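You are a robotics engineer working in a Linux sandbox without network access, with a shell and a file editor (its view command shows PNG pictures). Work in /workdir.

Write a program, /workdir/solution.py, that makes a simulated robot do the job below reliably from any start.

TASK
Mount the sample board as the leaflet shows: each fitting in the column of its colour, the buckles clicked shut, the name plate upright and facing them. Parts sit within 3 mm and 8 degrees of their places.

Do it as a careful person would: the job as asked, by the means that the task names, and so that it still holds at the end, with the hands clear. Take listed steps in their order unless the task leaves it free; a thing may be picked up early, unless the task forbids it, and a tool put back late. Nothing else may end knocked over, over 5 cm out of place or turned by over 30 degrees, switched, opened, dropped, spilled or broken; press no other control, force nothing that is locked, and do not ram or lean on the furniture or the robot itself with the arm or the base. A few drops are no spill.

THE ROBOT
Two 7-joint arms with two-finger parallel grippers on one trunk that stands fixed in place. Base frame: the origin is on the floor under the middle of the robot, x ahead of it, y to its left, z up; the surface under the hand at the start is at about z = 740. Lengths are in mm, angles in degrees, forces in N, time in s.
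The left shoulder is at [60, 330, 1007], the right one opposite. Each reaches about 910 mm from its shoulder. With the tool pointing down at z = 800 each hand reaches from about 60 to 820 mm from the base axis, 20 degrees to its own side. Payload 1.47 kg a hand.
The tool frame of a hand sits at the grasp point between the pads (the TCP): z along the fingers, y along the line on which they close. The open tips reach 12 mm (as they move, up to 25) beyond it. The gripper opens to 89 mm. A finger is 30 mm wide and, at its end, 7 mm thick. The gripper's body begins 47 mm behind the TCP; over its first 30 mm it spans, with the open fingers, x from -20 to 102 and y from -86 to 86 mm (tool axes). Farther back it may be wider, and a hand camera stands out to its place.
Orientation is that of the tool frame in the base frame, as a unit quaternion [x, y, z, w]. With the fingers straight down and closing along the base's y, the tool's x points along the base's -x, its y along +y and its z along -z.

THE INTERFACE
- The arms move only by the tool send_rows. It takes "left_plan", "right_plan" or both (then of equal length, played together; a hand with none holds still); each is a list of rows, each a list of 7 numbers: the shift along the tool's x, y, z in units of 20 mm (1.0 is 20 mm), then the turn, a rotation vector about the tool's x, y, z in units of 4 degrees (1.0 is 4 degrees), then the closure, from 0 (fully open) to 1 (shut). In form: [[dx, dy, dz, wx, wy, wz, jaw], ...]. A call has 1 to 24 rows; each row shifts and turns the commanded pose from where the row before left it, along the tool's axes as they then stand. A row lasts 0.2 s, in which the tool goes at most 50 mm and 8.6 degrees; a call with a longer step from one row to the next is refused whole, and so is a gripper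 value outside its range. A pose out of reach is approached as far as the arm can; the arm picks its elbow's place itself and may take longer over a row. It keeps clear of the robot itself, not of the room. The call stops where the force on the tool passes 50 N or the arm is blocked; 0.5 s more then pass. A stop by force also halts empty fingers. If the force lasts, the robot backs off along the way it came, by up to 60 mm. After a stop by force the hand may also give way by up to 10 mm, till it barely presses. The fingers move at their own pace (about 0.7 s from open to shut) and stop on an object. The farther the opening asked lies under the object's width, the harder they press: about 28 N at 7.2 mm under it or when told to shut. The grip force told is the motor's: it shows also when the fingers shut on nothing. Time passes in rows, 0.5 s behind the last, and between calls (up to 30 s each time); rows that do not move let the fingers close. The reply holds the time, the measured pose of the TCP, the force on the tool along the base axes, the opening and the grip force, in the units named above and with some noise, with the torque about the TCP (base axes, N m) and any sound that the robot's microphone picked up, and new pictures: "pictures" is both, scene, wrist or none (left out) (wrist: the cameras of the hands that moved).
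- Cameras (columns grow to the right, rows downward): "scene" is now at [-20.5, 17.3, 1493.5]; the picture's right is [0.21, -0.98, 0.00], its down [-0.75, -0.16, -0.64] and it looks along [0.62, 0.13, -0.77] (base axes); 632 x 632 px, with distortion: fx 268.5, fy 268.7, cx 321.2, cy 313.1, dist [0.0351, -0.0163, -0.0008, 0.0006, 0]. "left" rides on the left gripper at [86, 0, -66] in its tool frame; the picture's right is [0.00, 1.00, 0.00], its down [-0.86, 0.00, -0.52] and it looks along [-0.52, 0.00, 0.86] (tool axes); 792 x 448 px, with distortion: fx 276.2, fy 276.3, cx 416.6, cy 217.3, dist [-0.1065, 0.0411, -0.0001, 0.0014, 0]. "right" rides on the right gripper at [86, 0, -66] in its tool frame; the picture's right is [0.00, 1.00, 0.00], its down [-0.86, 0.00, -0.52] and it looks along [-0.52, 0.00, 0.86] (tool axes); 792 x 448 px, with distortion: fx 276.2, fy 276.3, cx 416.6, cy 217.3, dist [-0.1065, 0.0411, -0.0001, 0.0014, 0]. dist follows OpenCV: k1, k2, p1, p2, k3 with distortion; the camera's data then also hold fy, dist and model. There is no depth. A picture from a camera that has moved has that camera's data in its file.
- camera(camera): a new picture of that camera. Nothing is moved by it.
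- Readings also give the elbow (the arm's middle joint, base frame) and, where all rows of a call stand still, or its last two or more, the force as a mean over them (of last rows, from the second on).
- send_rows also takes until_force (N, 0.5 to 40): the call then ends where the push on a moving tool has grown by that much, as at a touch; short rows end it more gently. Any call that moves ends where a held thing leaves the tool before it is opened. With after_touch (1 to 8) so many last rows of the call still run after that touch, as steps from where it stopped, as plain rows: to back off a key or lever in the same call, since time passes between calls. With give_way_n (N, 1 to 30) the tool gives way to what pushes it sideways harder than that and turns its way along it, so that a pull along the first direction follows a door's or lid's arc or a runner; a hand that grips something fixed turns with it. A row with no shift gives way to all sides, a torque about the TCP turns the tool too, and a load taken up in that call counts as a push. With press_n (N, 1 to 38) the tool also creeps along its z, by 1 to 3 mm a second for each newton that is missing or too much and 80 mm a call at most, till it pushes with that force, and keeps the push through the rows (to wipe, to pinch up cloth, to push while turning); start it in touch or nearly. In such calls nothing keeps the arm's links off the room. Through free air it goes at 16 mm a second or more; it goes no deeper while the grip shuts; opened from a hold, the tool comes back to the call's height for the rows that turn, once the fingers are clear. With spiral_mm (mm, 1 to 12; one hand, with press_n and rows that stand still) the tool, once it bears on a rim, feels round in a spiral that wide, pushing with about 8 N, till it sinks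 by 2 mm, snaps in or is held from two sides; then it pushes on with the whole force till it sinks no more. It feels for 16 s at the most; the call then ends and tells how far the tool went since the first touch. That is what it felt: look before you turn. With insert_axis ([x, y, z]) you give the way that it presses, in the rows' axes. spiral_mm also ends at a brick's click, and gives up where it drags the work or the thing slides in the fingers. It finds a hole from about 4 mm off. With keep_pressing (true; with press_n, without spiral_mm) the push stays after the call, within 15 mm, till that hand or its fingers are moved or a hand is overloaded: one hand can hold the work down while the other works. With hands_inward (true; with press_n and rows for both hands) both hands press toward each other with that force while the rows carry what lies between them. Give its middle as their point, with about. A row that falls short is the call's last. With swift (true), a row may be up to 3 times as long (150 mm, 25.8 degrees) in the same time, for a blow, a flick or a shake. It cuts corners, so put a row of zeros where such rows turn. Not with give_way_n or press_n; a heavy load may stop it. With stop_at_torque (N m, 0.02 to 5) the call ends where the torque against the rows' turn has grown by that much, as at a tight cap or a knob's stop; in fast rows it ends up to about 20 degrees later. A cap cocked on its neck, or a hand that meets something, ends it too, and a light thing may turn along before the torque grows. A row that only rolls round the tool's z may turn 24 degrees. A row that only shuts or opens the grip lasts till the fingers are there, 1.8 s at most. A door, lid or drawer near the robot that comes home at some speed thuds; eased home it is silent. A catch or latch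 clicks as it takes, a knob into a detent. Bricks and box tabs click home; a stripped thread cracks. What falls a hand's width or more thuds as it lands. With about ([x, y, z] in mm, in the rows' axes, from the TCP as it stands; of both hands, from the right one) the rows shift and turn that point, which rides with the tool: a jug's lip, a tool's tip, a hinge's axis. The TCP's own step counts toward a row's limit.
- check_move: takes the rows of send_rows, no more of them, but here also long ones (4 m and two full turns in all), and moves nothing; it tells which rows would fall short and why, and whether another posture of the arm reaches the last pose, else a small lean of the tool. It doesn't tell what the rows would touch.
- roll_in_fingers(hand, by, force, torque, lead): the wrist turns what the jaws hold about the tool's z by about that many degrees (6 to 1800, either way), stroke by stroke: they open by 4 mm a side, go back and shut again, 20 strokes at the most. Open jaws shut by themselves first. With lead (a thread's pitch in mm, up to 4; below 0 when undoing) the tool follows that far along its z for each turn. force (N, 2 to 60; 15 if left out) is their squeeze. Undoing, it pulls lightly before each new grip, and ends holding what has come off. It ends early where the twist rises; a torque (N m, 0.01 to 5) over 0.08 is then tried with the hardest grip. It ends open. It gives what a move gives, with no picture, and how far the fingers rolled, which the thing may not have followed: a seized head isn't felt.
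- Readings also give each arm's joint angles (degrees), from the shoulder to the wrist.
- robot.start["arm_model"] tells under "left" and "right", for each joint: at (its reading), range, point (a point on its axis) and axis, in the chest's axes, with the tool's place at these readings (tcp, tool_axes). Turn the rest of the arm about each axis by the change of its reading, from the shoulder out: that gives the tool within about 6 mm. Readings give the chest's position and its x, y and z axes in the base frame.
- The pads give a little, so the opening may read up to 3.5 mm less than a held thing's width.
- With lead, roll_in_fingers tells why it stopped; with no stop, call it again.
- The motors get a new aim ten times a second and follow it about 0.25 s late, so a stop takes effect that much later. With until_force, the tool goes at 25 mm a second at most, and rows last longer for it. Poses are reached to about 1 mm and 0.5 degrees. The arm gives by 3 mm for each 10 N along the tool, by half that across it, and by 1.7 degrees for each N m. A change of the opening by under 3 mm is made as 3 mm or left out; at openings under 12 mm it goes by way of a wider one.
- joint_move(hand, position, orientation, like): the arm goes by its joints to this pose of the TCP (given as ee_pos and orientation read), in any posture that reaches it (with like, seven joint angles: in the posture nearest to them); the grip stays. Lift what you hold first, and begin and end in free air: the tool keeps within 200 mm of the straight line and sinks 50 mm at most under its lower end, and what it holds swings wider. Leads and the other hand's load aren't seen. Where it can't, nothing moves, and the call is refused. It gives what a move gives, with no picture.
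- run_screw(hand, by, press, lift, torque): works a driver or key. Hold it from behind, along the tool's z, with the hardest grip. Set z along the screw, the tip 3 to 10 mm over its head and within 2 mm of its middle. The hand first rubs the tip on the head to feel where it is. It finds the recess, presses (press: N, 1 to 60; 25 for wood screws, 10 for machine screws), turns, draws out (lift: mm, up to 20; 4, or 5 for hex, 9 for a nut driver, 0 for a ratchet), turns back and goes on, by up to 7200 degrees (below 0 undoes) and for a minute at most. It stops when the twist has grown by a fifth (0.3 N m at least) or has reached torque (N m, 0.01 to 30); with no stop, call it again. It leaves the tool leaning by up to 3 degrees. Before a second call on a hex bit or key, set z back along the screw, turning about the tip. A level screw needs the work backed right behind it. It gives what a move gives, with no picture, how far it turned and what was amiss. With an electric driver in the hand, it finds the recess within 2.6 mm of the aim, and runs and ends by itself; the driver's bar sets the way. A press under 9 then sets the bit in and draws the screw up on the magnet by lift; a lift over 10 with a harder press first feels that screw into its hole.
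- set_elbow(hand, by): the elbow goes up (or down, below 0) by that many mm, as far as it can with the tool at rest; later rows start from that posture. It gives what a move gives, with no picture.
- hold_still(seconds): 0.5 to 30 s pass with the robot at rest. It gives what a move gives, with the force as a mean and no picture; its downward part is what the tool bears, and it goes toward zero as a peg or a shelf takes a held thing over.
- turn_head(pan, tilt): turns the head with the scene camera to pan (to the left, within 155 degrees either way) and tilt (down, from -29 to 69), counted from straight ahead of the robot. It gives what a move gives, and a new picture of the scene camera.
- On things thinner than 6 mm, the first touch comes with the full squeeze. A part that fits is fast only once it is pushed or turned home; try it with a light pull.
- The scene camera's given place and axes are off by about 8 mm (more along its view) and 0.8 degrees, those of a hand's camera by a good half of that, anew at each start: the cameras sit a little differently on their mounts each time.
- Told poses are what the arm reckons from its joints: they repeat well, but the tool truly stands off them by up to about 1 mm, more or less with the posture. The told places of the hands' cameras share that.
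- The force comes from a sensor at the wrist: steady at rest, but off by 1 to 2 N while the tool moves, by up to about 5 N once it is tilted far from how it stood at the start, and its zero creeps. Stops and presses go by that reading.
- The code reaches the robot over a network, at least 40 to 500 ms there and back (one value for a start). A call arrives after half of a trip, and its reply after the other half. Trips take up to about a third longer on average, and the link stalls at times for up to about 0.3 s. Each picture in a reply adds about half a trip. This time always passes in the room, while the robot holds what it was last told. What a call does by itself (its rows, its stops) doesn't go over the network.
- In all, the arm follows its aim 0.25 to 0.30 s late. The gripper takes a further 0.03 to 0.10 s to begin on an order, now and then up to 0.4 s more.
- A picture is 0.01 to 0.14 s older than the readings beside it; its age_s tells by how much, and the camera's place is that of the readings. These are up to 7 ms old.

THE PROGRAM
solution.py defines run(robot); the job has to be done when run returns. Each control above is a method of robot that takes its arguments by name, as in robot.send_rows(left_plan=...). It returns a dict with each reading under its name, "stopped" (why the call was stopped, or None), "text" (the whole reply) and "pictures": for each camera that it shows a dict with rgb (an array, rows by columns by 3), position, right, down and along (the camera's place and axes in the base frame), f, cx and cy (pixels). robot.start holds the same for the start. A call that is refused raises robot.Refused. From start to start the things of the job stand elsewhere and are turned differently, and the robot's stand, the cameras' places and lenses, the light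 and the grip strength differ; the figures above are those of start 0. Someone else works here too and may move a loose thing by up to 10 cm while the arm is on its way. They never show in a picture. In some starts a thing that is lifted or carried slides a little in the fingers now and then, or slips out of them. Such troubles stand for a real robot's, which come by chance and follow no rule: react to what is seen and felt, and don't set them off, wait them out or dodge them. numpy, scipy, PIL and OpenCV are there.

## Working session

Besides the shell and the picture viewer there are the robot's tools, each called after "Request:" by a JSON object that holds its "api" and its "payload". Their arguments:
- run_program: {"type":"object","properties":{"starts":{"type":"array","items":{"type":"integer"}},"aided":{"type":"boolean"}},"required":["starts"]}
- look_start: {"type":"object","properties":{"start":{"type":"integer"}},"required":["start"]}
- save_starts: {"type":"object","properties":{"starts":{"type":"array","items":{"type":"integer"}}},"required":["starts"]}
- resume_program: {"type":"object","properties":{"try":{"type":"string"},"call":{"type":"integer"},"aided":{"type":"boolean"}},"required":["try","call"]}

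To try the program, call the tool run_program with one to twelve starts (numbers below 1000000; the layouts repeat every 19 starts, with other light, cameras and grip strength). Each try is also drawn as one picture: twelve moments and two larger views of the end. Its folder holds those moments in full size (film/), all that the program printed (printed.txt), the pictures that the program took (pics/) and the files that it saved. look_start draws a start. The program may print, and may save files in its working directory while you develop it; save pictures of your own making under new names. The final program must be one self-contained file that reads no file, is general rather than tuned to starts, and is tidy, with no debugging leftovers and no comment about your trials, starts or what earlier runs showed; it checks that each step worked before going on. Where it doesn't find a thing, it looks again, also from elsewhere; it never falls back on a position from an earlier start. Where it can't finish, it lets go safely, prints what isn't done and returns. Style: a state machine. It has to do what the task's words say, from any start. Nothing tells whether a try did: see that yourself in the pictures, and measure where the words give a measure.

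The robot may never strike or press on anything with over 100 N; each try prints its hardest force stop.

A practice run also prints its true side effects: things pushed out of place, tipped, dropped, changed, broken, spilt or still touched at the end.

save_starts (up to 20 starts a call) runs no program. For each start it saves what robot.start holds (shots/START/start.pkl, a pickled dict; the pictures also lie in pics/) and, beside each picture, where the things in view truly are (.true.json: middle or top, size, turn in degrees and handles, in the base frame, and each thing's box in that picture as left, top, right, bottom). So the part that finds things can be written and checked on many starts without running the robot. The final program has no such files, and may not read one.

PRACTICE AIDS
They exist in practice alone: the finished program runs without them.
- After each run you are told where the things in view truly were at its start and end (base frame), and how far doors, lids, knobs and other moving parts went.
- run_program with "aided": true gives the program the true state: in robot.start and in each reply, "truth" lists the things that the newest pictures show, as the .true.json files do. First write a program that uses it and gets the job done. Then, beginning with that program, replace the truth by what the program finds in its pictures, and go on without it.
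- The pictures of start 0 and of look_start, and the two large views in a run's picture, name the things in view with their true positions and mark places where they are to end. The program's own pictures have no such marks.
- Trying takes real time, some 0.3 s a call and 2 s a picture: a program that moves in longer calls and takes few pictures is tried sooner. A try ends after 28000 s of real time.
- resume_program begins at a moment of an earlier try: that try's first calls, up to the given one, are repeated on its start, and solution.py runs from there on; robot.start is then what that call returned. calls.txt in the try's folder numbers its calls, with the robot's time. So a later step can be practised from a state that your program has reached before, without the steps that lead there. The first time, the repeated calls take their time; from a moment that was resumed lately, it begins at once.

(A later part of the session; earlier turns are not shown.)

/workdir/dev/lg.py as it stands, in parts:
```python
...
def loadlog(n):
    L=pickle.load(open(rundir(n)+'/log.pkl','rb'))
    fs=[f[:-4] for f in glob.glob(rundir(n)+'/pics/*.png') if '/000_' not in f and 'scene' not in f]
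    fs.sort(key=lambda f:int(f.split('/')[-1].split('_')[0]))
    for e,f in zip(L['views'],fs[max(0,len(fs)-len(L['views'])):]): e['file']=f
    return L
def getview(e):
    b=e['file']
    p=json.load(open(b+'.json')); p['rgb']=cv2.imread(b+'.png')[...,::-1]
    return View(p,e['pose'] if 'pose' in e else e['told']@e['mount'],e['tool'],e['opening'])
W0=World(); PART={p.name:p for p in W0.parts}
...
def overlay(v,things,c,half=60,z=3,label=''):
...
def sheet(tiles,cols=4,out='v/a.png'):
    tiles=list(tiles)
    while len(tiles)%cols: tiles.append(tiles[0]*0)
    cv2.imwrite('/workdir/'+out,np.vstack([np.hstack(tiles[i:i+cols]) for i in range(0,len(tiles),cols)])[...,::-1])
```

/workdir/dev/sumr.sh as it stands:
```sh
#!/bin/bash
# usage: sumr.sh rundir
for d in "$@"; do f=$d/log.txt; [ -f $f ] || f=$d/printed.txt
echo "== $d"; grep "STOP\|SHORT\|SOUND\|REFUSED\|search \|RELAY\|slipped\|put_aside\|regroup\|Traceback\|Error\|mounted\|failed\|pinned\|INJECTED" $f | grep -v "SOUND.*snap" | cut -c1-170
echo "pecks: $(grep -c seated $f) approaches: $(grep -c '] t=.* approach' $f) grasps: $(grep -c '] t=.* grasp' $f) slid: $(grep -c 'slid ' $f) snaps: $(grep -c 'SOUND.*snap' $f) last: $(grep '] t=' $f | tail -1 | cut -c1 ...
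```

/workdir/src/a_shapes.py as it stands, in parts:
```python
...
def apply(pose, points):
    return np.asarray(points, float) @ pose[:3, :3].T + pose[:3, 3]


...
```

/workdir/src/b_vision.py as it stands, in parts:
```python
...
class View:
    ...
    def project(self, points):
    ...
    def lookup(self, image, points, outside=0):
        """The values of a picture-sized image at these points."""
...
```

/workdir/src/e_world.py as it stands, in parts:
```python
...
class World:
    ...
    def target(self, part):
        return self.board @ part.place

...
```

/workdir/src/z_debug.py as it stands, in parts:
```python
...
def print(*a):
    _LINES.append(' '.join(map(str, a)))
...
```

```bash
cd /workdir; dev/sumr.sh runs/026_*; for s in 212 235 204; do echo "#### $s"; grep -n "barrel lock" -A1 runs/026_start$s/log.txt | grep -v "^--" | cut -c1-170 | head -90 | grep -i "lock\|plan\|grasped\|seated" | head -60; done
```

```text
== runs/026_start201
    plan RELAY [ 415. -110.  740.] cost 8.783 gripyaw 0 pitch 0 open 28.0 facing 0.6 [ 355.7  -231.56  740.      0.      0.     69.62]
pecks: 17 approaches: 21 grasps: 21 slid: 3 snaps: 3 last: [482-483] t=861 cpu=0.0 finish orange bu
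== runs/026_start203
    STOP 115 send_rows stopped in row 3 (right hand): the held thing left the tool; the commanded pose is now the measured one
The purple barrel lock slipped out of the fingers.
    pinned purple barrel lock [ 656.25 -438.62  748.  ] 0.947 456.023 [ 669.99 -435.66  747.49  110.54  -12.36 -105.52]
[116-124] t=245 cpu=3.2 search purple barrel lock right J=[-11, 36, -1, 84, 1, 60, 87]
    plan RELAY [ 655.   -470.05  740.03] cost 4.5 gripyaw 195 pitch 55 open 27.867 facing 0.0 [ 669.99 -435.66  747.49  110.54  -12.36 -105.52]
    pinned purple barrel lock [ 655.77 -473.86  748.  ] 0.918 415.536 [ 655.48 -469.3   738.8    -0.63   -0.65  -14.3 ]
[137-145] t=288 cpu=3.0 search purple barrel lock right J=[-12, 28, -3, 97, 2, 55, 144]
    plan RELAY [ 565. -125.  756.] cost 8.639 gripyaw 0 pitch 0 open 28.0 facing 0.6 [ 635.44 -379.02  740.      0.      0.     85.55]
    plan RELAY [580. 100. 740.] cost 10.036 gripyaw 0 pitch 0 open 27.7 facing 0.0 [549.96 235.39 740.     0.     0.     0.  ]
    plan RELAY [565. -35. 756.] cost 10.068 gripyaw 0 pitch 0 open 59.0 facing 0.0 [ 687.51  145.72  740.     -0.     -0.   -169.16]
[534-534] t=966 cpu=0.6 put_aside orange buckle prong right J=[37, 26, 3, 114, -3, 40, -138]
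pecks: 16 approaches: 25 grasps: 25 slid: 6 snaps: 3 last: [575-576] t=1035 cpu=0.0 finish orange b
== runs/026_start204
    plan RELAY [ 445. -200.  740.] cost 8.778 gripyaw 0 pitch 0 open 28.0 facing 0.6 [ 392.52 -354.52  740.      0.      0.    -14.13]
pecks: 19 approaches: 20 grasps: 20 slid: 3 snaps: 3 last: [473-474] t=771 cpu=0.0 finish orange bu
== runs/026_start210
    plan RELAY [580. 100. 740.] cost 9.417 gripyaw 0 pitch 0 open 27.7 facing 0.0 [639.26 176.85 740.     0.     0.     0.  ]
    plan RELAY [520. -20. 756.] cost 10.082 gripyaw 0 pitch 0 open 59.0 facing 0.0 [642.74 324.68 740.     0.     0.   -40.47]
pecks: 17 approaches: 21 grasps: 21 slid: 3 snaps: 3 last: [486-487] t=876 cpu=0.0 finish orange bu
== runs/026_start211
    plan RELAY [ 520. -170.  740.] cost 9.921 gripyaw 90 pitch 0 open 22.0 facing 1.0 [ 567.53 -399.27  740.      0.      0.     94.8 ]
    plan RELAY [ 580. -110.  740.] cost 9.184 gripyaw 0 pitch 0 open 28.0 facing 0.6 [ 595.06 -156.9   740.      0.      0.    -14.61]
    plan RELAY [565. 115. 756.] cost 9.067 gripyaw 0 pitch 0 open 27.7 facing 0.0 [530.2  597.31 740.     0.     0.     0.  ]
    plan RELAY [ 550. -140.  740.] cost 11.744 gripyaw 0 pitch 0 open 27.7 facing 0.0 [ 625.61 -258.34  740.      0.      0.      0.  ]
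    plan RELAY [ 565. -125.  740.] cost 9.073 gripyaw 0 pitch 0 open 27.7 facing 0.0 [ 495.79 -280.63  740.      0.      0.      0.  ]
    plan RELAY [565. 115. 756.] cost 41.43 gripyaw 270 pitch 20 open 41.33 facing 0.0 [ 820.49  428.05  740.     -0.     -0.   -107.73]
pecks: 16 approaches: 25 grasps: 25 slid: 3 snaps: 3 last: [546-547] t=1055 cpu=0.0 finish orange b
== runs/026_start212
    plan RELAY [ 505. -170.  740.] cost 8.72 gripyaw 0 pitch 0 open 28.0 facing 0.6 [ 383.34 -486.71  740.      0.      0.     66.83]
[159-167] t=313 cpu=0.5 search orange barrel lock left J=[18, 37, 0, 83, 0, 60, 18]
    pinned orange strap ring [572.59 113.41 764.  ] 0.0 -154.648 [584.81 115.03 755.51   1.04  -1.78   0.55]
    pinned orange strap ring [596.74 114.99 764.  ] 0.0 -155.574 [584.92 115.02 755.55   0.75  -2.08   0.91]
    pinned orange strap ring [585.32 132.27 764.  ] 0.0 -154.66 [584.88 115.06 755.52   1.05  -1.92   0.81]
    pinned orange strap ring [572.78 113.4  764.  ] 0.0 -137.961 [584.96 115.39 755.75   1.4   -3.04   0.26]
    pinned orange strap ring [583.8 132.8 764. ] 0.0 -130.37 [584.13 116.84 755.43   5.35  -0.43   7.84]
    pinned orange strap ring [595.71 115.57 764.  ] 0.0 -139.789 [584.72 115.2  755.75   1.07  -1.78   0.4 ]
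    pinned orange strap ring [581.4   95.95 764.  ] 0.0 -108.757 [585.04 114.7  755.24   0.3   -3.88  -0.16]
    pinned orange strap ring [588.67 119.18 764.  ] 0.0 -151.282 [594.12 118.75 770.11  16.1  -91.33  30.26]
[277-346] t=685 cpu=30.4 search orange strap ring left J=[-15, -43, -1, 156, 0, 67, -160]
    pinned orange strap ring [590.05 109.56 764.  ] 0.0 -102.604 [583.1  116.17 754.25   1.09   0.37  15.55]
    pinned orange strap ring [587.71 111.98 764.  ] 0.0 -5.236 [583.6  114.45 755.65   1.25   3.28  -9.49]
    pinned orange strap ring [587.55 131.49 764.  ] 0.0 -66.695 [584.49 115.03 755.39   1.35  -1.41   0.04]
    pinned orange strap ring [591.58 109.27 764.  ] 0.0 -65.623 [584.57 114.95 755.45   1.1   -1.77   0.05]
[346-417] t=861 cpu=15.4 search orange strap ring left J=[-13, -43, -2, 156, -2, 68, -158]
    pinned orange strap ring [589.51 108.3  764.  ] 0.0 -155.763 [584.56 115.35 756.3    1.6   -0.95   0.36]
    pinned orange strap ring [587.64 131.32 764.  ] 0.0 -92.069 [584.52 114.86 755.28   1.    -0.48   0.83]
    pinned orange strap ring [591.95 105.29 764.  ] 0.0 -87.486 [584.68 114.86 755.27   0.99  -1.14   0.3 ]
    pinned orange strap ring [578.34 101.68 764.  ] 0.0 -28.7 [584.04 114.6  755.32  -0.13   1.    -0.29]
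    pinned orange strap ring [588.72 129.77 764.  ] 0.0 -30.043 [583.88 114.59 755.3    0.08   1.62  -1.16]
[417-481] t=1045 cpu=18.5 search orange strap ring left J=[-14, -43, -1, 156, -1, 68, -159]
pecks: 11 approaches: 11 grasps: 11 slid: 0 snaps: 0 last: [481-482] t=1051 cpu=0.0 finish orange s
== runs/026_start213
[103-111] t=230 cpu=0.4 search white barrel lock right J=[16, 36, 0, 84, 0, 60, 16]
[149-157] t=305 cpu=0.5 search purple barrel lock right J=[24, 44, 0, 71, 0, 65, 24]
    plan RELAY [520. 100. 740.] cost 11.596 gripyaw 15 pitch 0 open 27.7 facing 0.0 [678.24 358.03 740.     0.     0.     0.  ]
pecks: 18 approaches: 22 grasps: 22 slid: 3 snaps: 3 last: [520-521] t=962 cpu=0.0 finish orange bu
== runs/026_start218
pecks: 16 approaches: 19 grasps: 19 slid: 3 snaps: 3 last: [459-460] t=766 cpu=0.0 finish orange bu
== runs/026_start233
    plan RELAY [460. 100. 740.] cost 9.543 gripyaw 0 pitch 0 open 27.7 facing 0.0 [406.04 259.46 740.     0.     0.     0.  ]
pecks: 18 approaches: 20 grasps: 20 slid: 3 snaps: 3 last: [473-474] t=910 cpu=0.0 finish orange bu
== runs/026_start235
    STOP 95 send_rows stopped in row 1 (right hand): the held thing left the tool; the commanded pose is now the measured one
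    STOP 96 send_rows stopped in row 1 (right hand): the held thing left the tool; the commanded pose is now the measured one
The white barrel lock slipped out of the fingers.
    pinned white barrel lock [584.37  80.75 764.  ] 0.953 310.564 [574.53  68.92 763.48 -27.9   87.47  39.35]
[96-104] t=198 cpu=2.4 search white barrel lock right J=[32, 43, -1, 73, 0, 64, 152]
    plan RELAY [475.13  55.   763.93] cost 27.743 gripyaw 135 pitch 0 open 42.152 facing 0.0 [574.53  68.92 763.48 -27.9   87.47  39.35]
    pinned white barrel lock [475.33  69.27 764.  ] 0.967 336.798 [474.57  55.05 763.65 -58.51  81.03  80.92]
[115-123] t=234 cpu=3.3 search white barrel lock right J=[42, 31, 0, 93, 0, 56, 42]
    plan RELAY [460.   100.03 756.01] cost 6.45 gripyaw 90 pitch 55 open 27.996 facing 0.0 [474.57  55.05 763.65 -58.51  81.03  80.92]
    pinned white barrel lock [464.83  92.93 764.  ] 0.954 257.606 [461.33 100.58 754.9    0.21  -1.24  -1.58]
[136-144] t=275 cpu=3.2 search white barrel lock left J=[36, 2, -8, 133, 0, 44, 148]
    plan RELAY [ 475. -155.  740.] cost 8.731 gripyaw 0 pitch 0 open 28.0 facing 0.6 [ 362.47 -362.27  740.      0.      0.    -55.94]
    plan RELAY [610. -65. 740.] cost 10.691 gripyaw 0 pitch 0 open 27.7 facing 0.0 [ 667.72 -151.45  740.      0.      0.      0.  ]
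    plan RELAY [ 490. -155.  740.] cost 8.745 gripyaw 180 pitch 0 open 47.0 facing 0.0 [ 499.68 -293.41  740.      0.      0.      5.76]
pecks: 18 approaches: 26 grasps: 26 slid: 3 snaps: 3 last: [576-577] t=968 cpu=0.0 finish orange bu
#### 212
11:    white barrel lock [ 491.57 -373.11  740.    129.87] 0.817 0.022
12:    purple barrel lock [ 636.42 -447.98  740.    142.09] 0.999 0.509
13:    orange barrel lock [ 383.41 -486.27  740.     60.62] 1.033 0.146
47:    track white barrel lock [-0.35 -0.38  0.    0.    0.    0.  ] 0.964 0.911
48:[89-91] t=186 cpu=0.7 find_front white barrel lock right J=[4, -2, -8, 138, -1, 44, -143]
49:    track white barrel lock [-0.16  0.22  0.    0.    0.    0.  ] 0.959 0.89
50:[91-94] t=190 cpu=0.4 approach white barrel lock right J=[3, 4, -9, 134, 1, 42, -142]
51-    plan mounts cost 0.074 gripyaw 180 pitch 0 open 28.0 facing 0.6 [ 491.67 -373.04  740.      0.      0.    134.63]
53:[94-97] t=196 cpu=0.0 grasp white barrel lock right J=[2, 14, -8, 136, 3, 30, -143]
55:[97-102] t=203 cpu=0.1 carry white barrel lock right J=[24, 42, 3, 84, -3, 54, -152]
56-    seated (0, 0) [ 0.13  0.31  1.37 -0.25 -0.16  0.12] [0.4 0.2 0.9] 15.7
57:[102-106] t=209 cpu=0.0 seat white barrel lock right J=[24, 41, 4, 84, -3, 56, -152]
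59:    track white barrel lock [0.2  0.39 0.   0.   0.   0.  ] 0.89 0.895
60:    confirm white barrel lock (np.float64(0.4369981503362118), np.float64(5.1118992678629525)) 0.6
61:[106-108] t=211 cpu=0.1 verify white barrel lock right J=[23, 39, 4, 83, -3, 58, -153]
62:    track purple barrel lock [-0.04 -0.02  0.    0.    0.    0.  ] 0.931 0.927
63:[108-112] t=218 cpu=0.4 approach purple barrel lock right J=[-13, 30, 2, 97, -1, 53, -153]
64-    plan mounts cost 0.034 gripyaw 180 pitch 0 open 28.0 facing 0.6 [ 636.74 -447.91  740.      0.      0.    142.21]
66:[112-115] t=224 cpu=0.0 grasp purple barrel lock right J=[-13, 36, 2, 99, -2, 45, -153]
68:[115-120] t=231 cpu=0.1 carry purple barrel lock right J=[32, 53, 2, 65, -2, 62, -146]
69-    seated (0, 0) [ 0.39  0.36 -0.45  0.04  0.09  0.21] [-0.3  0.3  2.2] 16.1
70:[120-124] t=237 cpu=0.0 seat purple barrel lock right J=[32, 52, 2, 65, -2, 63, -146]
72:    track purple barrel lock [0.35 0.39 0.   0.   0.   0.  ] 0.786 0.911
73:    confirm purple barrel lock (np.float64(0.523963289349936), np.float64(0.7271210152858316)) 0.6
74:[124-126] t=239 cpu=0.1 verify purple barrel lock right J=[32, 51, 3, 63, -2, 66, -146]
75:    track orange barrel lock [-0.14  0.46  0.    0.    0.    0.  ] 0.903 0.98
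76:[126-130] t=249 cpu=0.6 approach orange barrel lock right J=[-26, -9, 0, 149, 0, 40, 85]
77-    plan RELAY [ 505. -170.  740.] cost 8.72 gripyaw 0 pitch 0 open 28.0 facing 0.6 [ 383.34 -486.71  740.      0.      0.     66.83]
79:[130-133] t=254 cpu=0.0 grasp orange barrel lock right J=[-26, 2, 0, 152, 0, 25, 87]
80:[133-137] t=264 cpu=0.0 carry orange barrel lock right J=[18, 18, 1, 128, -1, 34, -160]
81:[137-140] t=269 cpu=0.0 set_down orange barrel lock right J=[18, 16, 2, 127, -1, 37, -160]
82:    track orange barrel lock [0.21 0.11 0.   0.   0.   0.  ] 0.935 0.969
83:[140-145] t=278 cpu=0.5 approach orange barrel lock left J=[47, 47, 2, 68, -2, 65, -130]
84-    plan mounts cost 0.721 gripyaw 0 pitch 0 open 28.0 facing 0.6 [ 505.1  -169.7   740.      0.      0.      0.91]
86:[145-148] t=284 cpu=0.0 grasp orange barrel lock left J=[46, 52, 3, 71, -3, 57, -129]
88:[148-153] t=293 cpu=0.1 carry orange barrel lock left J=[18, 36, 1, 95, -1, 49, -160]
89-    seated (0, 0) [ 0.76 -0.04  0.35  0.17 -0.12 -0.05] [0.2 0.3 1.3] 16.1
90:[153-157] t=299 cpu=0.0 seat orange barrel lock left J=[18, 35, 2, 95, -2, 50, -160]
92:    track orange barrel lock [0.04 0.4  0.   0.   0.   0.  ] 0.487 0.776
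93:    confirm orange barrel lock (inf, inf) 0.0
94:[157-159] t=301 cpu=0.1 verify orange barrel lock left J=[17, 33, 2, 94, -2, 53, -160]
95:    track orange barrel lock [ 0.22 -0.15  0.    0.    0.    0.  ] 0.684 0.61
96:    track orange barrel lock [ 0.44 -1.32  0.    0.    0.    0.  ] 0.724 0.811
97:    track orange barrel lock [0.16 0.84 0.   0.   0.   0.  ] 0.671 0.562
98:[159-167] t=313 cpu=0.5 search orange barrel lock left J=[18, 37, 0, 83, 0, 60, 18]
#### 235
11:    white barrel lock [ 603.98 -330.36  740.    123.93] 0.987 0.49
12:    purple barrel lock [ 362.41 -362.17  740.    -76.2 ] 0.962 0.023
13:    orange barrel lock [349.45  -8.11 740.   -59.73] 0.879 0.154
46:    track white barrel lock [-2.    1.67  0.    0.    0.    0.  ] 0.98 0.9
47:[85-89] t=170 cpu=0.2 approach white barrel lock right J=[-4, 22, 3, 109, -2, 49, -121]
48-    plan mounts cost 0.718 gripyaw 180 pitch 0 open 28.0 facing 0.6 [ 603.83 -330.53  740.      0.      0.    120.52]
50:[89-92] t=177 cpu=0.0 grasp white barrel lock right J=[-1, 30, 1, 111, -1, 40, -120]
53:[92-96] t=183 cpu=0.0 carry white barrel lock right J=[34, 51, -1, 62, 0, 67, -148]
54:The white barrel lock slipped out of the fingers.
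55:[96-96] t=183 cpu=0.0 dropped white barrel lock right J=[34, 51, -1, 62, 0, 67, -148]
56:    track white barrel lock [0.69 0.51 0.   0.   0.   0.  ] 0.149 0.059
57:    pinned white barrel lock [584.37  80.75 764.  ] 0.953 310.564 [574.53  68.92 763.48 -27.9   87.47  39.35]
58:[96-104] t=198 cpu=2.4 search white barrel lock right J=[32, 43, -1, 73, 0, 64, 152]
59:[104-105] t=203 cpu=1.0 approach white barrel lock right J=[38, 46, 0, 70, 0, 64, 85]
60-    plan RELAY [475.13  55.   763.93] cost 27.743 gripyaw 135 pitch 0 open 42.152 facing 0.0 [574.53  68.92 763.48 -27.9   87.47  39.35]
62:[105-108] t=209 cpu=0.0 grasp white barrel lock right J=[38, 51, 0, 73, 0, 56, 85]
63:[108-112] t=214 cpu=0.0 carry white barrel lock right J=[43, 33, 1, 103, 0, 44, 43]
64:[112-115] t=219 cpu=0.0 set_down white barrel lock right J=[43, 31, 1, 102, 0, 46, 43]
65:    pinned white barrel lock [475.33  69.27 764.  ] 0.967 336.798 [474.57  55.05 763.65 -58.51  81.03  80.92]
66:[115-123] t=234 cpu=3.3 search white barrel lock right J=[42, 31, 0, 93, 0, 56, 42]
67:[123-125] t=245 cpu=1.0 approach white barrel lock left J=[10, 15, 1, 132, 76, 56, -139]
68-    plan RELAY [460.   100.03 756.01] cost 6.45 gripyaw 90 pitch 55 open 27.996 facing 0.0 [474.57  55.05 763.65 -58.51  81.03  80.92]
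70:[125-128] t=250 cpu=0.0 grasp white barrel lock left J=[9, 24, 2, 130, 81, 54, -148]
71:[128-133] t=257 cpu=0.1 carry white barrel lock left J=[42, 31, 1, 105, -26, 70, -32]
72:[133-136] t=261 cpu=0.0 set_down white barrel lock left J=[42, 30, 1, 105, -26, 72, -33]
73:    pinned white barrel lock [464.83  92.93 764.  ] 0.954 257.606 [461.33 100.58 754.9    0.21  -1.24  -1.58]
74:[136-144] t=275 cpu=3.2 search white barrel lock left J=[36, 2, -8, 133, 0, 44, 148]
75:    track white barrel lock [0.02 0.14 0.   0.   0.   0.  ] 0.954 0.757
76:[144-147] t=285 cpu=0.3 approach white barrel lock left J=[25, 8, 4, 128, -1, 43, -38]
77-    plan mounts cost 1.039 gripyaw 180 pitch 0 open 28.0 facing 0.6 [461.02 100.67 756.     0.     0.   -69.31]
79:[147-150] t=290 cpu=0.0 grasp white barrel lock left J=[29, 15, 1, 130, 0, 35, -39]
81:[150-155] t=298 cpu=0.1 carry white barrel lock left J=[25, 43, 2, 82, -2, 55, -152]
82-    seated (0, 0) [ 0.55 -0.58  0.29  0.08 -0.04 -0.07] [-0.8  1.3  2.5] 15.9
83:[155-159] t=304 cpu=0.0 seat white barrel lock left J=[24, 42, 3, 83, -2, 56, -152]
85:    track white barrel lock [ 0.37 -0.37  0.    0.    0.    0.  ] 0.949 0.88
86:    confirm white barrel lock (np.float64(0.5190311500821125), np.float64(0.33940712876653834)) 0.6
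87:[159-161] t=306 cpu=0.1 verify white barrel lock left J=[24, 40, 3, 82, -2, 58, -152]
88:    track purple barrel lock [ 0.   -0.51  0.    0.    0.    0.  ] 0.937 0.934
89:[161-165] t=312 cpu=0.5 find_front purple barrel lock left J=[-13, -43, -2, 156, -2, 68, -158]
90:    track purple barrel lock [0.06 0.4  0.   0.   0.   0.  ] 0.953 0.968
91:[165-168] t=317 cpu=0.6 approach purple barrel lock right J=[-5, -21, -2, 160, -1, 41, -128]
92-    plan RELAY [ 475. -155.  740.] cost 8.731 gripyaw 0 pitch 0 open 28.0 facing 0.6 [ 362.47 -362.27  740.      0.      0.    -55.94]
94:[168-171] t=322 cpu=0.0 grasp purple barrel lock right J=[-4, -6, -3, 163, -1, 24, -130]
95:[171-175] t=329 cpu=0.0 carry purple barrel lock right J=[21, 15, 2, 133, -1, 32, -157]
96:[175-178] t=333 cpu=0.0 set_down purple barrel lock right J=[21, 12, 2, 132, -1, 35, -157]
97:    track purple barrel lock [ 1.44 -0.97  0.    0.    0.    0.  ] 0.955 0.947
98:[178-183] t=342 cpu=0.4 approach purple barrel lock left J=[48, 40, 2, 81, -2, 59, -129]
99-    plan mounts cost 0.73 gripyaw 0 pitch 0 open 28.0 facing 0.6 [ 476.54 -155.39  740.      0.      0.     -7.  ]
101:[183-186] t=348 cpu=0.0 grasp purple barrel lock left J=[46, 46, 4, 82, -4, 52, -136]
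103:[186-191] t=354 cpu=0.1 carry purple barrel lock left J=[18, 36, 1, 95, 0, 49, -161]
104-    seated (0, 0) [-0.03 -0.65 -0.94  0.11  0.01 -0.09] [-0.1  1.   0.6] 15.7
105:[191-195] t=360 cpu=0.0 seat purple barrel lock left J=[17, 34, 1, 95, -1, 51, -161]
107:    track purple barrel lock [-0.76 -0.17  0.    0.    0.    0.  ] 0.847 0.942
108:    confirm purple barrel lock (np.float64(0.7805609495505653), np.float64(5.25408813868475)) 0.6
109:[195-197] t=362 cpu=0.1 verify purple barrel lock left J=[17, 33, 1, 94, -1, 53, -161]
110:    track orange barrel lock [ 0.72 -1.2   0.    0.    0.    0.  ] 0.902 0.97
111:    track orange barrel lock [ 0.06 -0.09  0.    0.    0.    0.  ] 0.641 0.914
112:[197-204] t=372 cpu=0.5 approach orange barrel lock left J=[48, 6, 2, 132, 0, 42, -5]
113-    plan mounts cost 0.89 gripyaw 180 pitch 0 open 28.0 facing 0.6 [350.33  -8.97 740.     0.     0.   -58.28]
114:[204-209] t=379 cpu=0.0 grasp orange barrel lock left J=[47, 10, 3, 134, -1, 36, -8]
#### 204
12:    white barrel lock [ 432.46 -236.41  740.    -70.1 ] 0.878 0.548
13:    purple barrel lock [ 520.77 -374.3   740.    145.5 ] 1.002 0.426
14:    orange barrel lock [ 394.26 -355.97  740.      0.  ] 0.799 0.0
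45:    track white barrel lock [0.43 3.93 0.   0.   0.   0.  ] 0.968 0.895
46:[85-88] t=155 cpu=0.6 approach white barrel lock right J=[17, -5, -3, 144, 0, 40, -96]
47-    plan mounts cost 0.382 gripyaw 0 pitch 0 open 28.0 facing 0.6 [ 432.67 -235.85  740.      0.      0.    -70.23]
49:[88-91] t=160 cpu=0.0 grasp white barrel lock right J=[17, 7, -2, 146, 1, 27, -96]
51:[91-96] t=169 cpu=0.1 carry white barrel lock right J=[32, 39, 0, 90, 0, 52, -148]
52-    seated (0, 0) [ 0.33  0.05 -0.48  0.17  0.   -0.22] [-0.2 -0.1  1.9] 16.1
53:[96-100] t=174 cpu=0.0 seat white barrel lock right J=[32, 38, 1, 90, 0, 53, -148]
55:    track white barrel lock [0.   0.29 0.   0.   0.   0.  ] 0.934 0.876
56:    confirm white barrel lock (np.float64(0.28523823633659545), np.float64(1.7085280596108419)) 0.6
57:[100-102] t=176 cpu=0.1 verify white barrel lock right J=[31, 36, 1, 89, -1, 56, -148]
58:    track purple barrel lock [-2.04 -0.92  0.    0.    0.    0.  ] 0.948 0.939
59:[102-106] t=182 cpu=0.4 approach purple barrel lock right J=[-5, 9, 0, 128, 0, 43, -154]
60-    plan mounts cost 0.071 gripyaw 180 pitch 0 open 28.0 facing 0.6 [ 522.21 -375.14  740.      0.      0.    148.27]
62:[106-109] t=188 cpu=0.0 grasp purple barrel lock right J=[-5, 18, 0, 130, 0, 32, -154]
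64:[109-114] t=195 cpu=0.1 carry purple barrel lock right J=[39, 50, 1, 70, 0, 60, -142]
65-    seated (0, 0) [ 0.47 -0.13 -0.16  0.06 -0.07 -0.21] [0.2 0.4 1.6] 16.1
66:[114-118] t=201 cpu=0.0 seat purple barrel lock right J=[38, 49, 1, 70, -1, 61, -141]
68:    track purple barrel lock [0.33 0.1  0.   0.   0.   0.  ] 0.832 0.923
69:    confirm purple barrel lock (np.float64(0.3459497026404178), np.float64(0.9550893577573731)) 0.6
70:[118-120] t=204 cpu=0.1 verify purple barrel lock right J=[38, 48, 1, 69, -1, 63, -141]
71:    track orange barrel lock [-1.82  0.83  0.    0.    0.    0.  ] 0.922 0.973
72:[120-124] t=211 cpu=0.5 find_front orange barrel lock right J=[-3, -10, 0, 148, 0, 43, -4]
73:    track orange barrel lock [0.07 0.62 0.   0.   0.   0.  ] 0.945 0.977
74:[124-127] t=218 cpu=0.8 approach orange barrel lock right J=[-1, -14, -3, 154, -1, 40, -170]
75-    plan RELAY [ 445. -200.  740.] cost 8.778 gripyaw 0 pitch 0 open 28.0 facing 0.6 [ 392.52 -354.52  740.      0.      0.    -14.13]
77:[127-130] t=224 cpu=0.0 grasp orange barrel lock right J=[0, -1, -3, 157, 0, 25, -169]
78:[130-134] t=230 cpu=0.0 carry orange barrel lock right J=[11, 9, 8, 142, -3, 30, -159]
79:[134-137] t=234 cpu=0.0 set_down orange barrel lock right J=[11, 6, 8, 141, -2, 33, -160]
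80:    track orange barrel lock [-0.31  2.68  0.    0.    0.    0.  ] 0.948 0.994
81:[137-142] t=242 cpu=0.7 approach orange barrel lock left J=[52, 43, 2, 74, -2, 62, -124]
82-    plan mounts cost 0.777 gripyaw 0 pitch 0 open 28.0 facing 0.6 [ 445.56 -196.5   740.      0.      0.      1.  ]
84:[142-145] t=247 cpu=0.0 grasp orange barrel lock left J=[52, 48, 3, 78, -3, 54, -124]
86:[145-150] t=255 cpu=0.1 carry orange barrel lock left J=[16, 25, 0, 112, 0, 43, -164]
87-    seated (0, 0) [ 0.69 -0.23 -0.68 -0.06  0.03  0.09] [-0.4 -0.4  2.3] 16.1
88:[150-154] t=261 cpu=0.0 seat orange barrel lock left J=[15, 24, 0, 112, 0, 44, -164]
90:    track orange barrel lock [ 0.2  -0.31  0.    0.    0.    0.  ] 0.86 0.973
91:    confirm orange barrel lock (np.float64(0.37076274863597225), np.float64(1.8339997444688265)) 0.6
92:[154-156] t=262 cpu=0.1 verify orange barrel lock left J=[15, 22, 0, 111, 0, 47, -164]
303:    track white barrel lock [0.02 0.02 0.   0.   0.   0.  ] 0.928 0.932
304:    confirm white barrel lock (np.float64(0.30852795791751725), np.float64(1.8994942013214597)) 0.6
322:    track purple barrel lock [-0.07  0.14  0.    0.    0.    0.  ] 0.89 0.97
323:    confirm purple barrel lock (np.float64(0.35660987526045673), np.float64(0.9550893577573731)) 0.6
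324:    track orange barrel lock [0.37 0.28 0.   0.   0.   0.  ] 0.832 0.992
325:    confirm orange barrel lock (np.float64(0.5772157584253711), np.float64(1.7951930215435823)) 0.6
```

```bash
cd /workdir && grep -n "orange strap ring" runs/026_start212/log.txt | sed -n 2,16p | cut -c1-170; python - <<'E'
exec(open('dev/lg.py').read())
L=loadlog('26.212'); tiles=[]
for e in L['views']:
    if e['part']=='orange strap ring' and e['state'] in('verify','search') and e['call']<290 or (e['part']=='orange barrel lock' and e['state']=='verify'):
        v=getview(e); W0.board=e['board']; T=W0.target(PART[e['part']])
        c=v.project(T[:3,3]); a=overlay(v,[],c,70,2,f"{e['call']} {e['state']}")
        cl=v.classes; m=np.zeros_like(v.rgb)
        for k,col in dict(mat=(0,120,0),field=(90,90,120),orange=(255,140,0),purple=(160,0,200),white=(255,255,255)).items(): m[cl[k]]=col
        v2=getview(e); v2.rgb=m; b=overlay(v2,[],c,70,2)
        tiles.append(np.vstack([a,b]))
        px=v.lookup(v.rgb,apply(T,[(-9,0,8),(9,0,8),(0,14,8)])); print(e['call'],px.astype(int).tolist())
sheet(tiles[:5],5)
E
```

```text
164:    track orange strap ring [ 1.11 -0.3   0.    0.    0.   -0.02] 0.953 0.929
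165:[259-263] t=482 cpu=0.6 approach orange strap ring left J=[12, 14, -2, 121, 0, 45, 0]
168:[263-266] t=487 cpu=0.0 grasp orange strap ring left J=[12, 24, -1, 122, 0, 34, 0]
170:[266-271] t=494 cpu=0.1 carry orange strap ring left J=[22, 30, 1, 106, -1, 44, 23]
172:[271-275] t=500 cpu=0.0 seat orange strap ring left J=[22, 29, 1, 105, -1, 46, 23]
174:    track orange strap ring [ 0.17 -0.15  0.    0.    0.   -2.13] 0.384 0.508
175:    confirm orange strap ring (inf, inf) 0.0
176:[275-277] t=502 cpu=0.2 verify orange strap ring left J=[22, 27, 1, 105, -1, 48, 23]
177:    track orange strap ring [ 0.95 -0.48  0.    0.    0.   -0.18] 0.719 0.273
178:    pinned orange strap ring [572.59 113.41 764.  ] 0.0 -154.648 [584.81 115.03 755.51   1.04  -1.78   0.55]
179:    pinned orange strap ring [596.74 114.99 764.  ] 0.0 -155.574 [584.92 115.02 755.55   0.75  -2.08   0.91]
180:    pinned orange strap ring [585.32 132.27 764.  ] 0.0 -154.66 [584.88 115.06 755.52   1.05  -1.92   0.81]
181:    track orange strap ring [ 0.91 -0.11  0.    0.    0.   -0.61] 0.729 0.139
182:    pinned orange strap ring [572.78 113.4  764.  ] 0.0 -137.961 [584.96 115.39 755.75   1.4   -3.04   0.26]
183:    pinned orange strap ring [583.8 132.8 764. ] 0.0 -130.37 [584.13 116.84 755.43   5.35  -0.43   7.84]
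159 [[252, 228, 208], [226, 131, 67], [69, 70, 68]]
277 [[231, 217, 172], [179, 148, 130], [225, 121, 63]]
281 [[245, 239, 199], [255, 227, 184], [250, 239, 199]]
283 [[236, 233, 201], [166, 141, 118], [241, 234, 199]]
285 [[246, 241, 233], [108, 63, 33], [249, 241, 234]]
287 [[253, 244, 207], [186, 137, 102], [255, 245, 216]]
289 [[234, 232, 199], [206, 156, 112], [236, 231, 193]]
```

View /workdir/v/a.png

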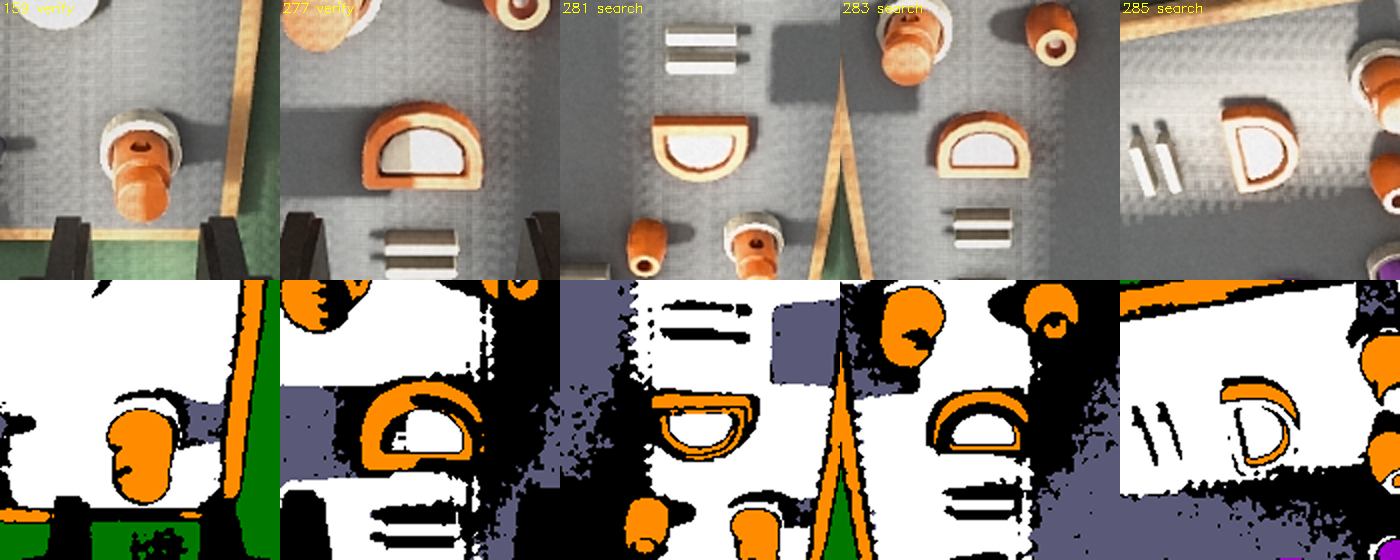

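```bash
cd /workdir && python - <<'E'
exec(open('dev/lg.py').read())
L=loadlog('26.212'); V=[e for e in L['views'] if e['call'] in (19,39,281,285)] 
print([e['call'] for e in L['views']][:16])
V=[L['views'][2],L['views'][7]]+[e for e in L['views'] if e['call'] in (281,285)]
sheet([getview(e).rgb.astype('u1') for e in V],2)
E
```

```text
[13, 15, 17, 19, 21, 31, 33, 35, 37, 39, 41, 43, 45, 47, 49, 52]
```

View /workdir/v/a.png

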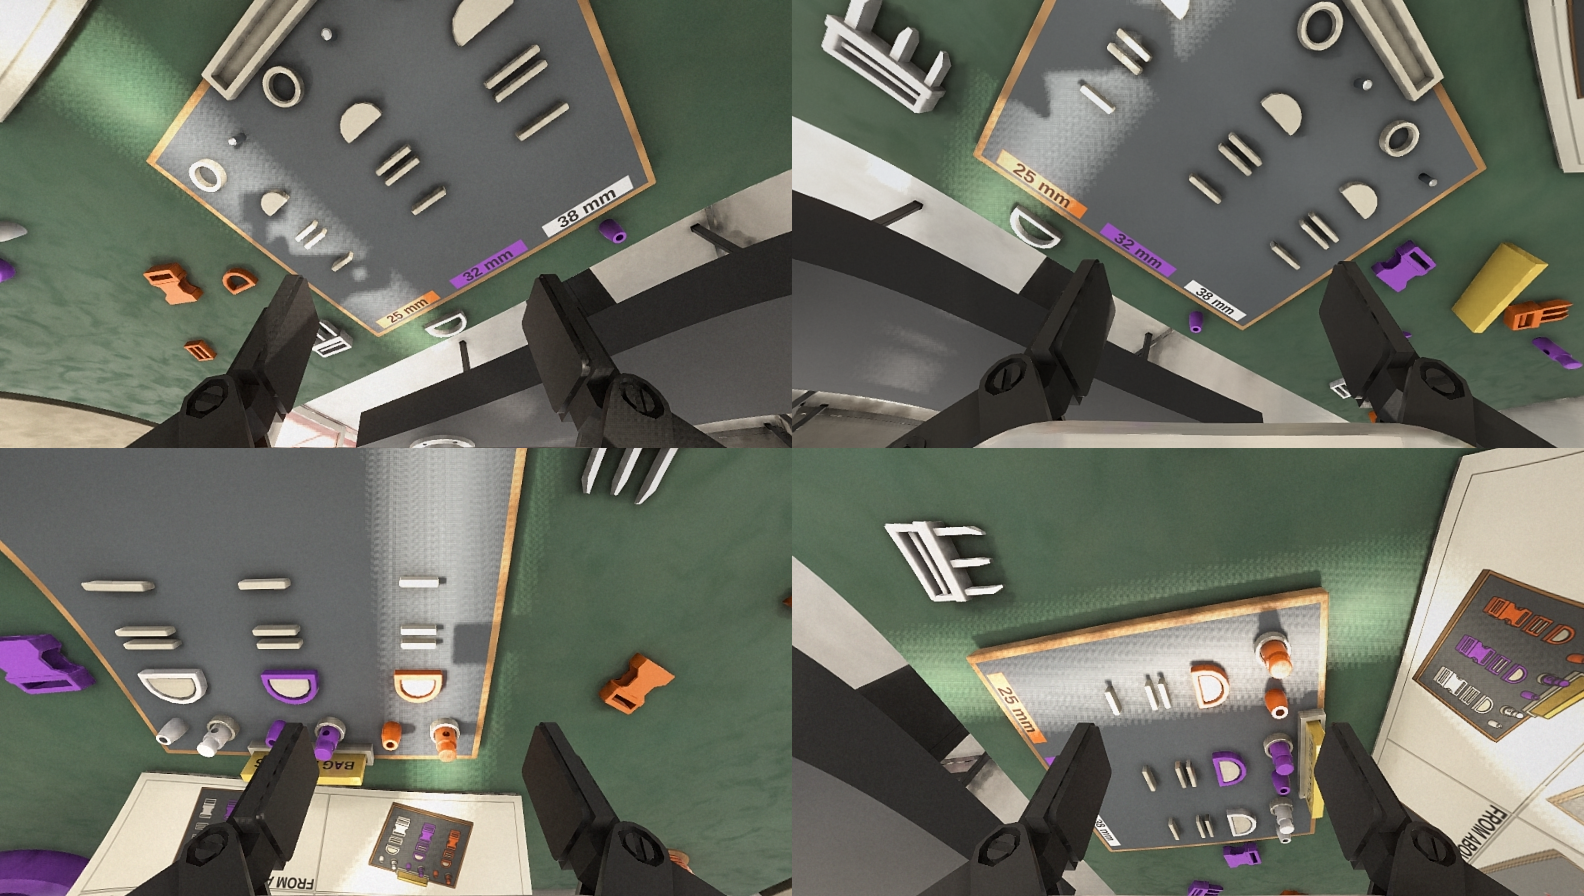

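```bash
cd /workdir && ls shots | sort -n | tr '\n' ' '; cat > dev/sun.py <<'E'
import sys,glob,cv2,numpy as np
S=[int(a) for a in sys.argv[1:]]; T=[]
for s in S:
    im=cv2.imread(f'shots/{s}/pics/000_scene.png')[130:430,70:600]; im=cv2.resize(im,None,fx=.6,fy=.6,interpolation=cv2.INTER_AREA); cv2.putText(im,str(s),(3,16),0,.55,(0,255,255),2); T.append(im)
while len(T)%5: T.append(T[0]*0)
cv2.imwrite('v/a.png',np.vstack([np.hstack(T[i:i+5]) for i in range(0,len(T),5)]))
E
python dev/sun.py $(seq 200 239)
```

```text
0 1 2 3 4 5 6 7 8 9 10 11 12 13 14 15 16 17 18 200 201 202 203 204 205 206 207 208 209 210 211 212 213 214 215 216 217 218 219 220 221 222 223 224 225 226 227 228 229 230 231 232 233 234 235 236 237 238 239 
```

View /workdir/v/a.png

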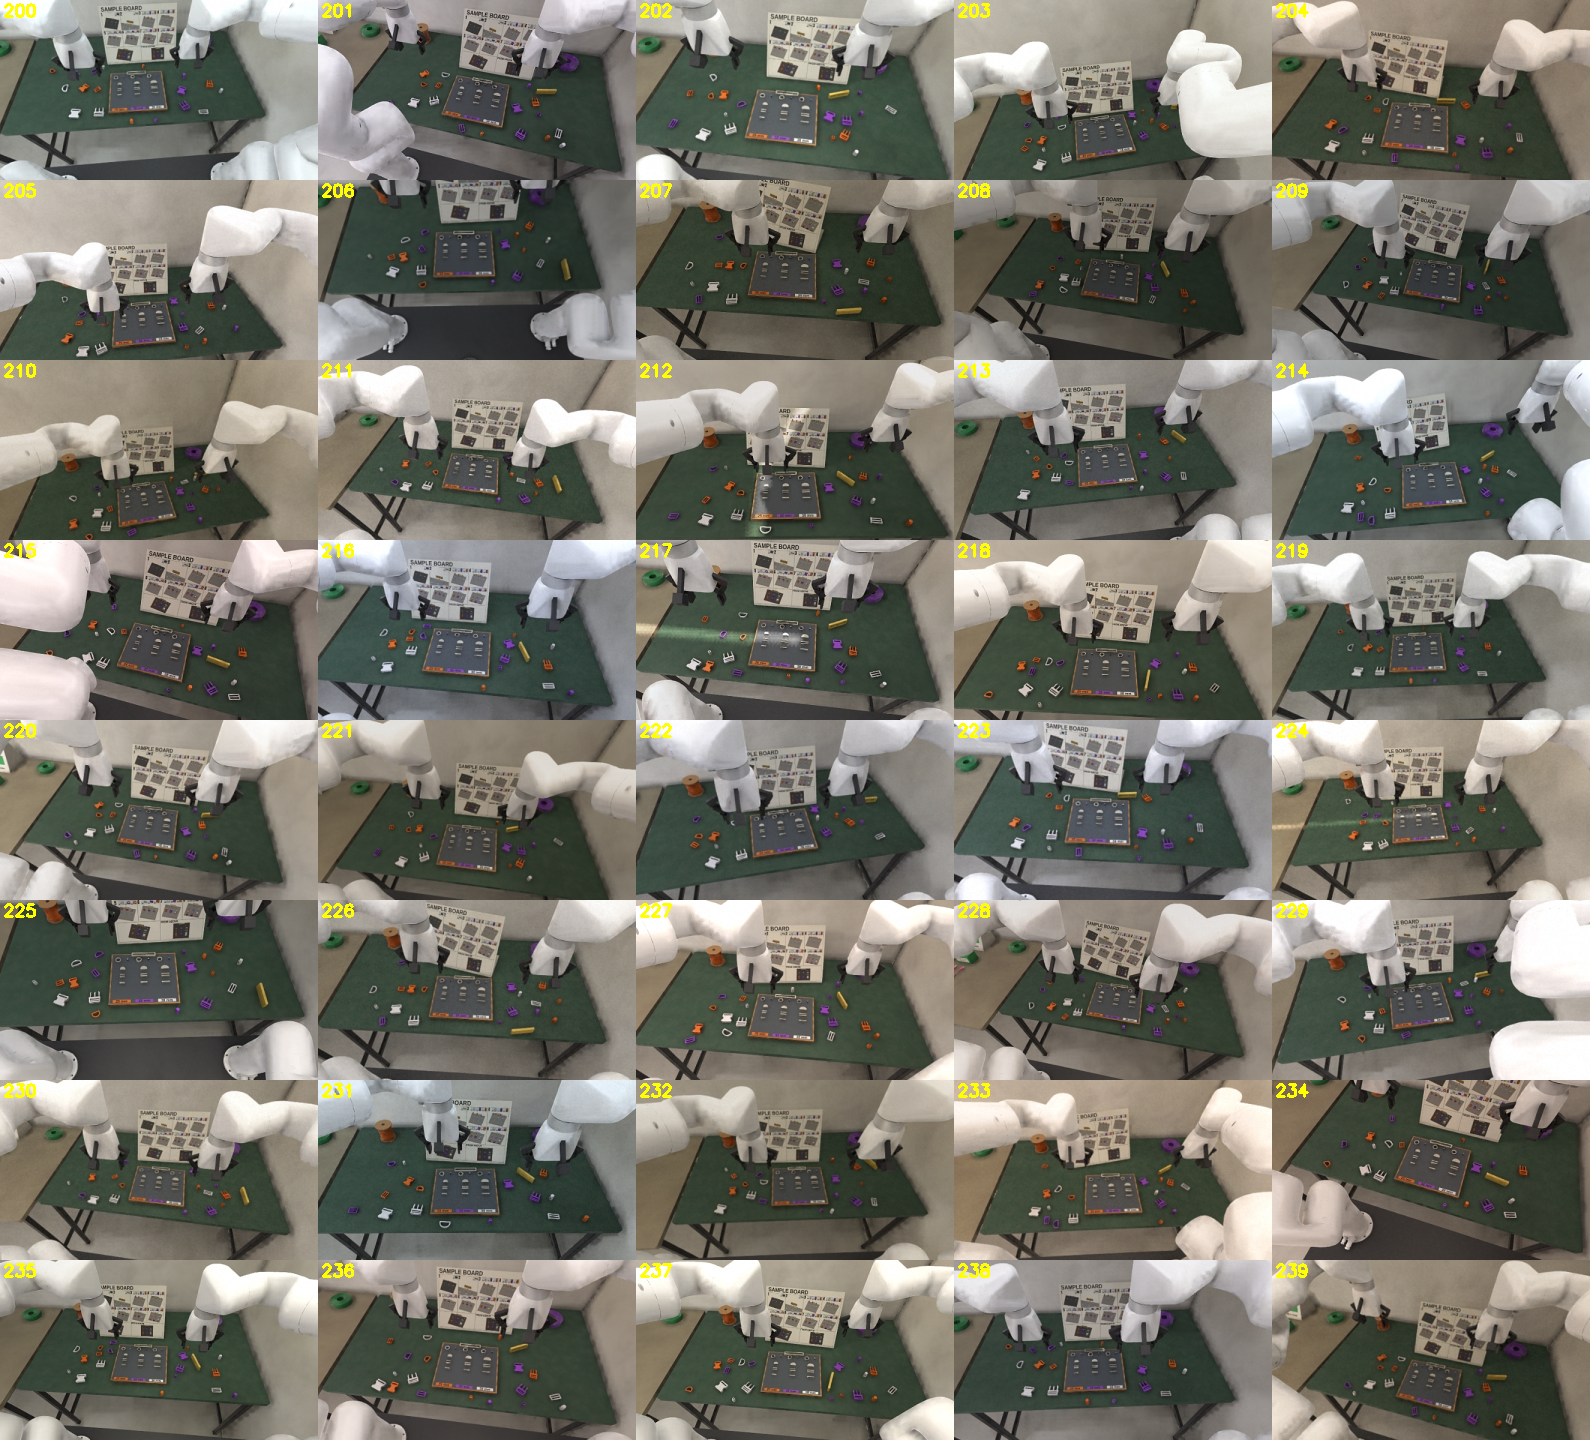

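Request:
{"api": "save_starts", "payload": {"starts": [240,241,242,243,244,245,246,247,248,249,250,251,252,253,254,255,256,257,258,259]}}

```text
shots/240: start.pkl, pics/000_scene.true.json, pics/000_right.true.json, pics/000_left.true.json
shots/241: start.pkl, pics/000_scene.true.json, pics/000_right.true.json, pics/000_left.true.json
shots/242: start.pkl, pics/000_scene.true.json, pics/000_right.true.json, pics/000_left.true.json
shots/243: start.pkl, pics/000_scene.true.json, pics/000_right.true.json, pics/000_left.true.json
shots/244: start.pkl, pics/000_scene.true.json, pics/000_right.true.json, pics/000_left.true.json
shots/245: start.pkl, pics/000_scene.true.json, pics/000_right.true.json, pics/000_left.true.json
shots/246: start.pkl, pics/000_scene.true.json, pics/000_right.true.json, pics/000_left.true.json
shots/247: start.pkl, pics/000_scene.true.json, pics/000_right.true.json, pics/000_left.true.json
shots/248: start.pkl, pics/000_scene.true.json, pics/000_right.true.json, pics/000_left.true.json
shots/249: start.pkl, pics/000_scene.true.json, pics/000_right.true.json, pics/000_left.true.json
shots/250: start.pkl, pics/000_scene.true.json, pics/000_right.true.json, pics/000_left.true.json
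shots/251: start.pkl, pics/000_scene.true.json, pics/000_right.true.json, pics/000_left.true.json
shots/252: start.pkl, pics/000_scene.true.json, pics/000_right.true.json, pics/000_left.true.json
shots/253: start.pkl, pics/000_scene.true.json, pics/000_right.true.json, pics/000_left.true.json
shots/254: start.pkl, pics/000_scene.true.json, pics/000_right.true.json, pics/000_left.true.json
shots/255: start.pkl, pics/000_scene.true.json, pics/000_right.true.json, pics/000_left.true.json
shots/256: start.pkl, pics/000_scene.true.json, pics/000_right.true.json, pics/000_left.true.json
shots/257: start.pkl, pics/000_scene.true.json, pics/000_right.true.json, pics/000_left.true.json
shots/258: start.pkl, pics/000_scene.true.json, pics/000_right.true.json, pics/000_left.true.json
shots/259: start.pkl, pics/000_scene.true.json, pics/000_right.true.json, pics/000_left.true.json
```

Request:
{"api": "save_starts", "payload": {"starts": [260,261,262,263,264,265,266,267,268,269,270,271,272,273,274,275,276,277,278,279]}}

```text
shots/260: start.pkl, pics/000_scene.true.json, pics/000_right.true.json, pics/000_left.true.json
shots/261: start.pkl, pics/000_scene.true.json, pics/000_right.true.json, pics/000_left.true.json
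shots/262: start.pkl, pics/000_scene.true.json, pics/000_right.true.json, pics/000_left.true.json
shots/263: start.pkl, pics/000_scene.true.json, pics/000_right.true.json, pics/000_left.true.json
shots/264: start.pkl, pics/000_scene.true.json, pics/000_right.true.json, pics/000_left.true.json
shots/265: start.pkl, pics/000_scene.true.json, pics/000_right.true.json, pics/000_left.true.json
shots/266: start.pkl, pics/000_scene.true.json, pics/000_right.true.json, pics/000_left.true.json
shots/267: start.pkl, pics/000_scene.true.json, pics/000_right.true.json, pics/000_left.true.json
shots/268: start.pkl, pics/000_scene.true.json, pics/000_right.true.json, pics/000_left.true.json
shots/269: start.pkl, pics/000_scene.true.json, pics/000_right.true.json, pics/000_left.true.json
shots/270: start.pkl, pics/000_scene.true.json, pics/000_right.true.json, pics/000_left.true.json
shots/271: start.pkl, pics/000_scene.true.json, pics/000_right.true.json, pics/000_left.true.json
shots/272: start.pkl, pics/000_scene.true.json, pics/000_right.true.json, pics/000_left.true.json
shots/273: start.pkl, pics/000_scene.true.json, pics/000_right.true.json, pics/000_left.true.json
shots/274: start.pkl, pics/000_scene.true.json, pics/000_right.true.json, pics/000_left.true.json
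shots/275: start.pkl, pics/000_scene.true.json, pics/000_right.true.json, pics/000_left.true.json
shots/276: start.pkl, pics/000_scene.true.json, pics/000_right.true.json, pics/000_left.true.json
shots/277: start.pkl, pics/000_scene.true.json, pics/000_right.true.json, pics/000_left.true.json
shots/278: start.pkl, pics/000_scene.true.json, pics/000_right.true.json, pics/000_left.true.json
shots/279: start.pkl, pics/000_scene.true.json, pics/000_right.true.json, pics/000_left.true.json
```

```bash
cd /workdir && python dev/sun.py $(seq 240 279); df -h /workdir | tail -1; du -sh runs shots
```

```text
/dev/vda        252G  4.2G   78G   6% /
2.2G	runs
460M	shots
```

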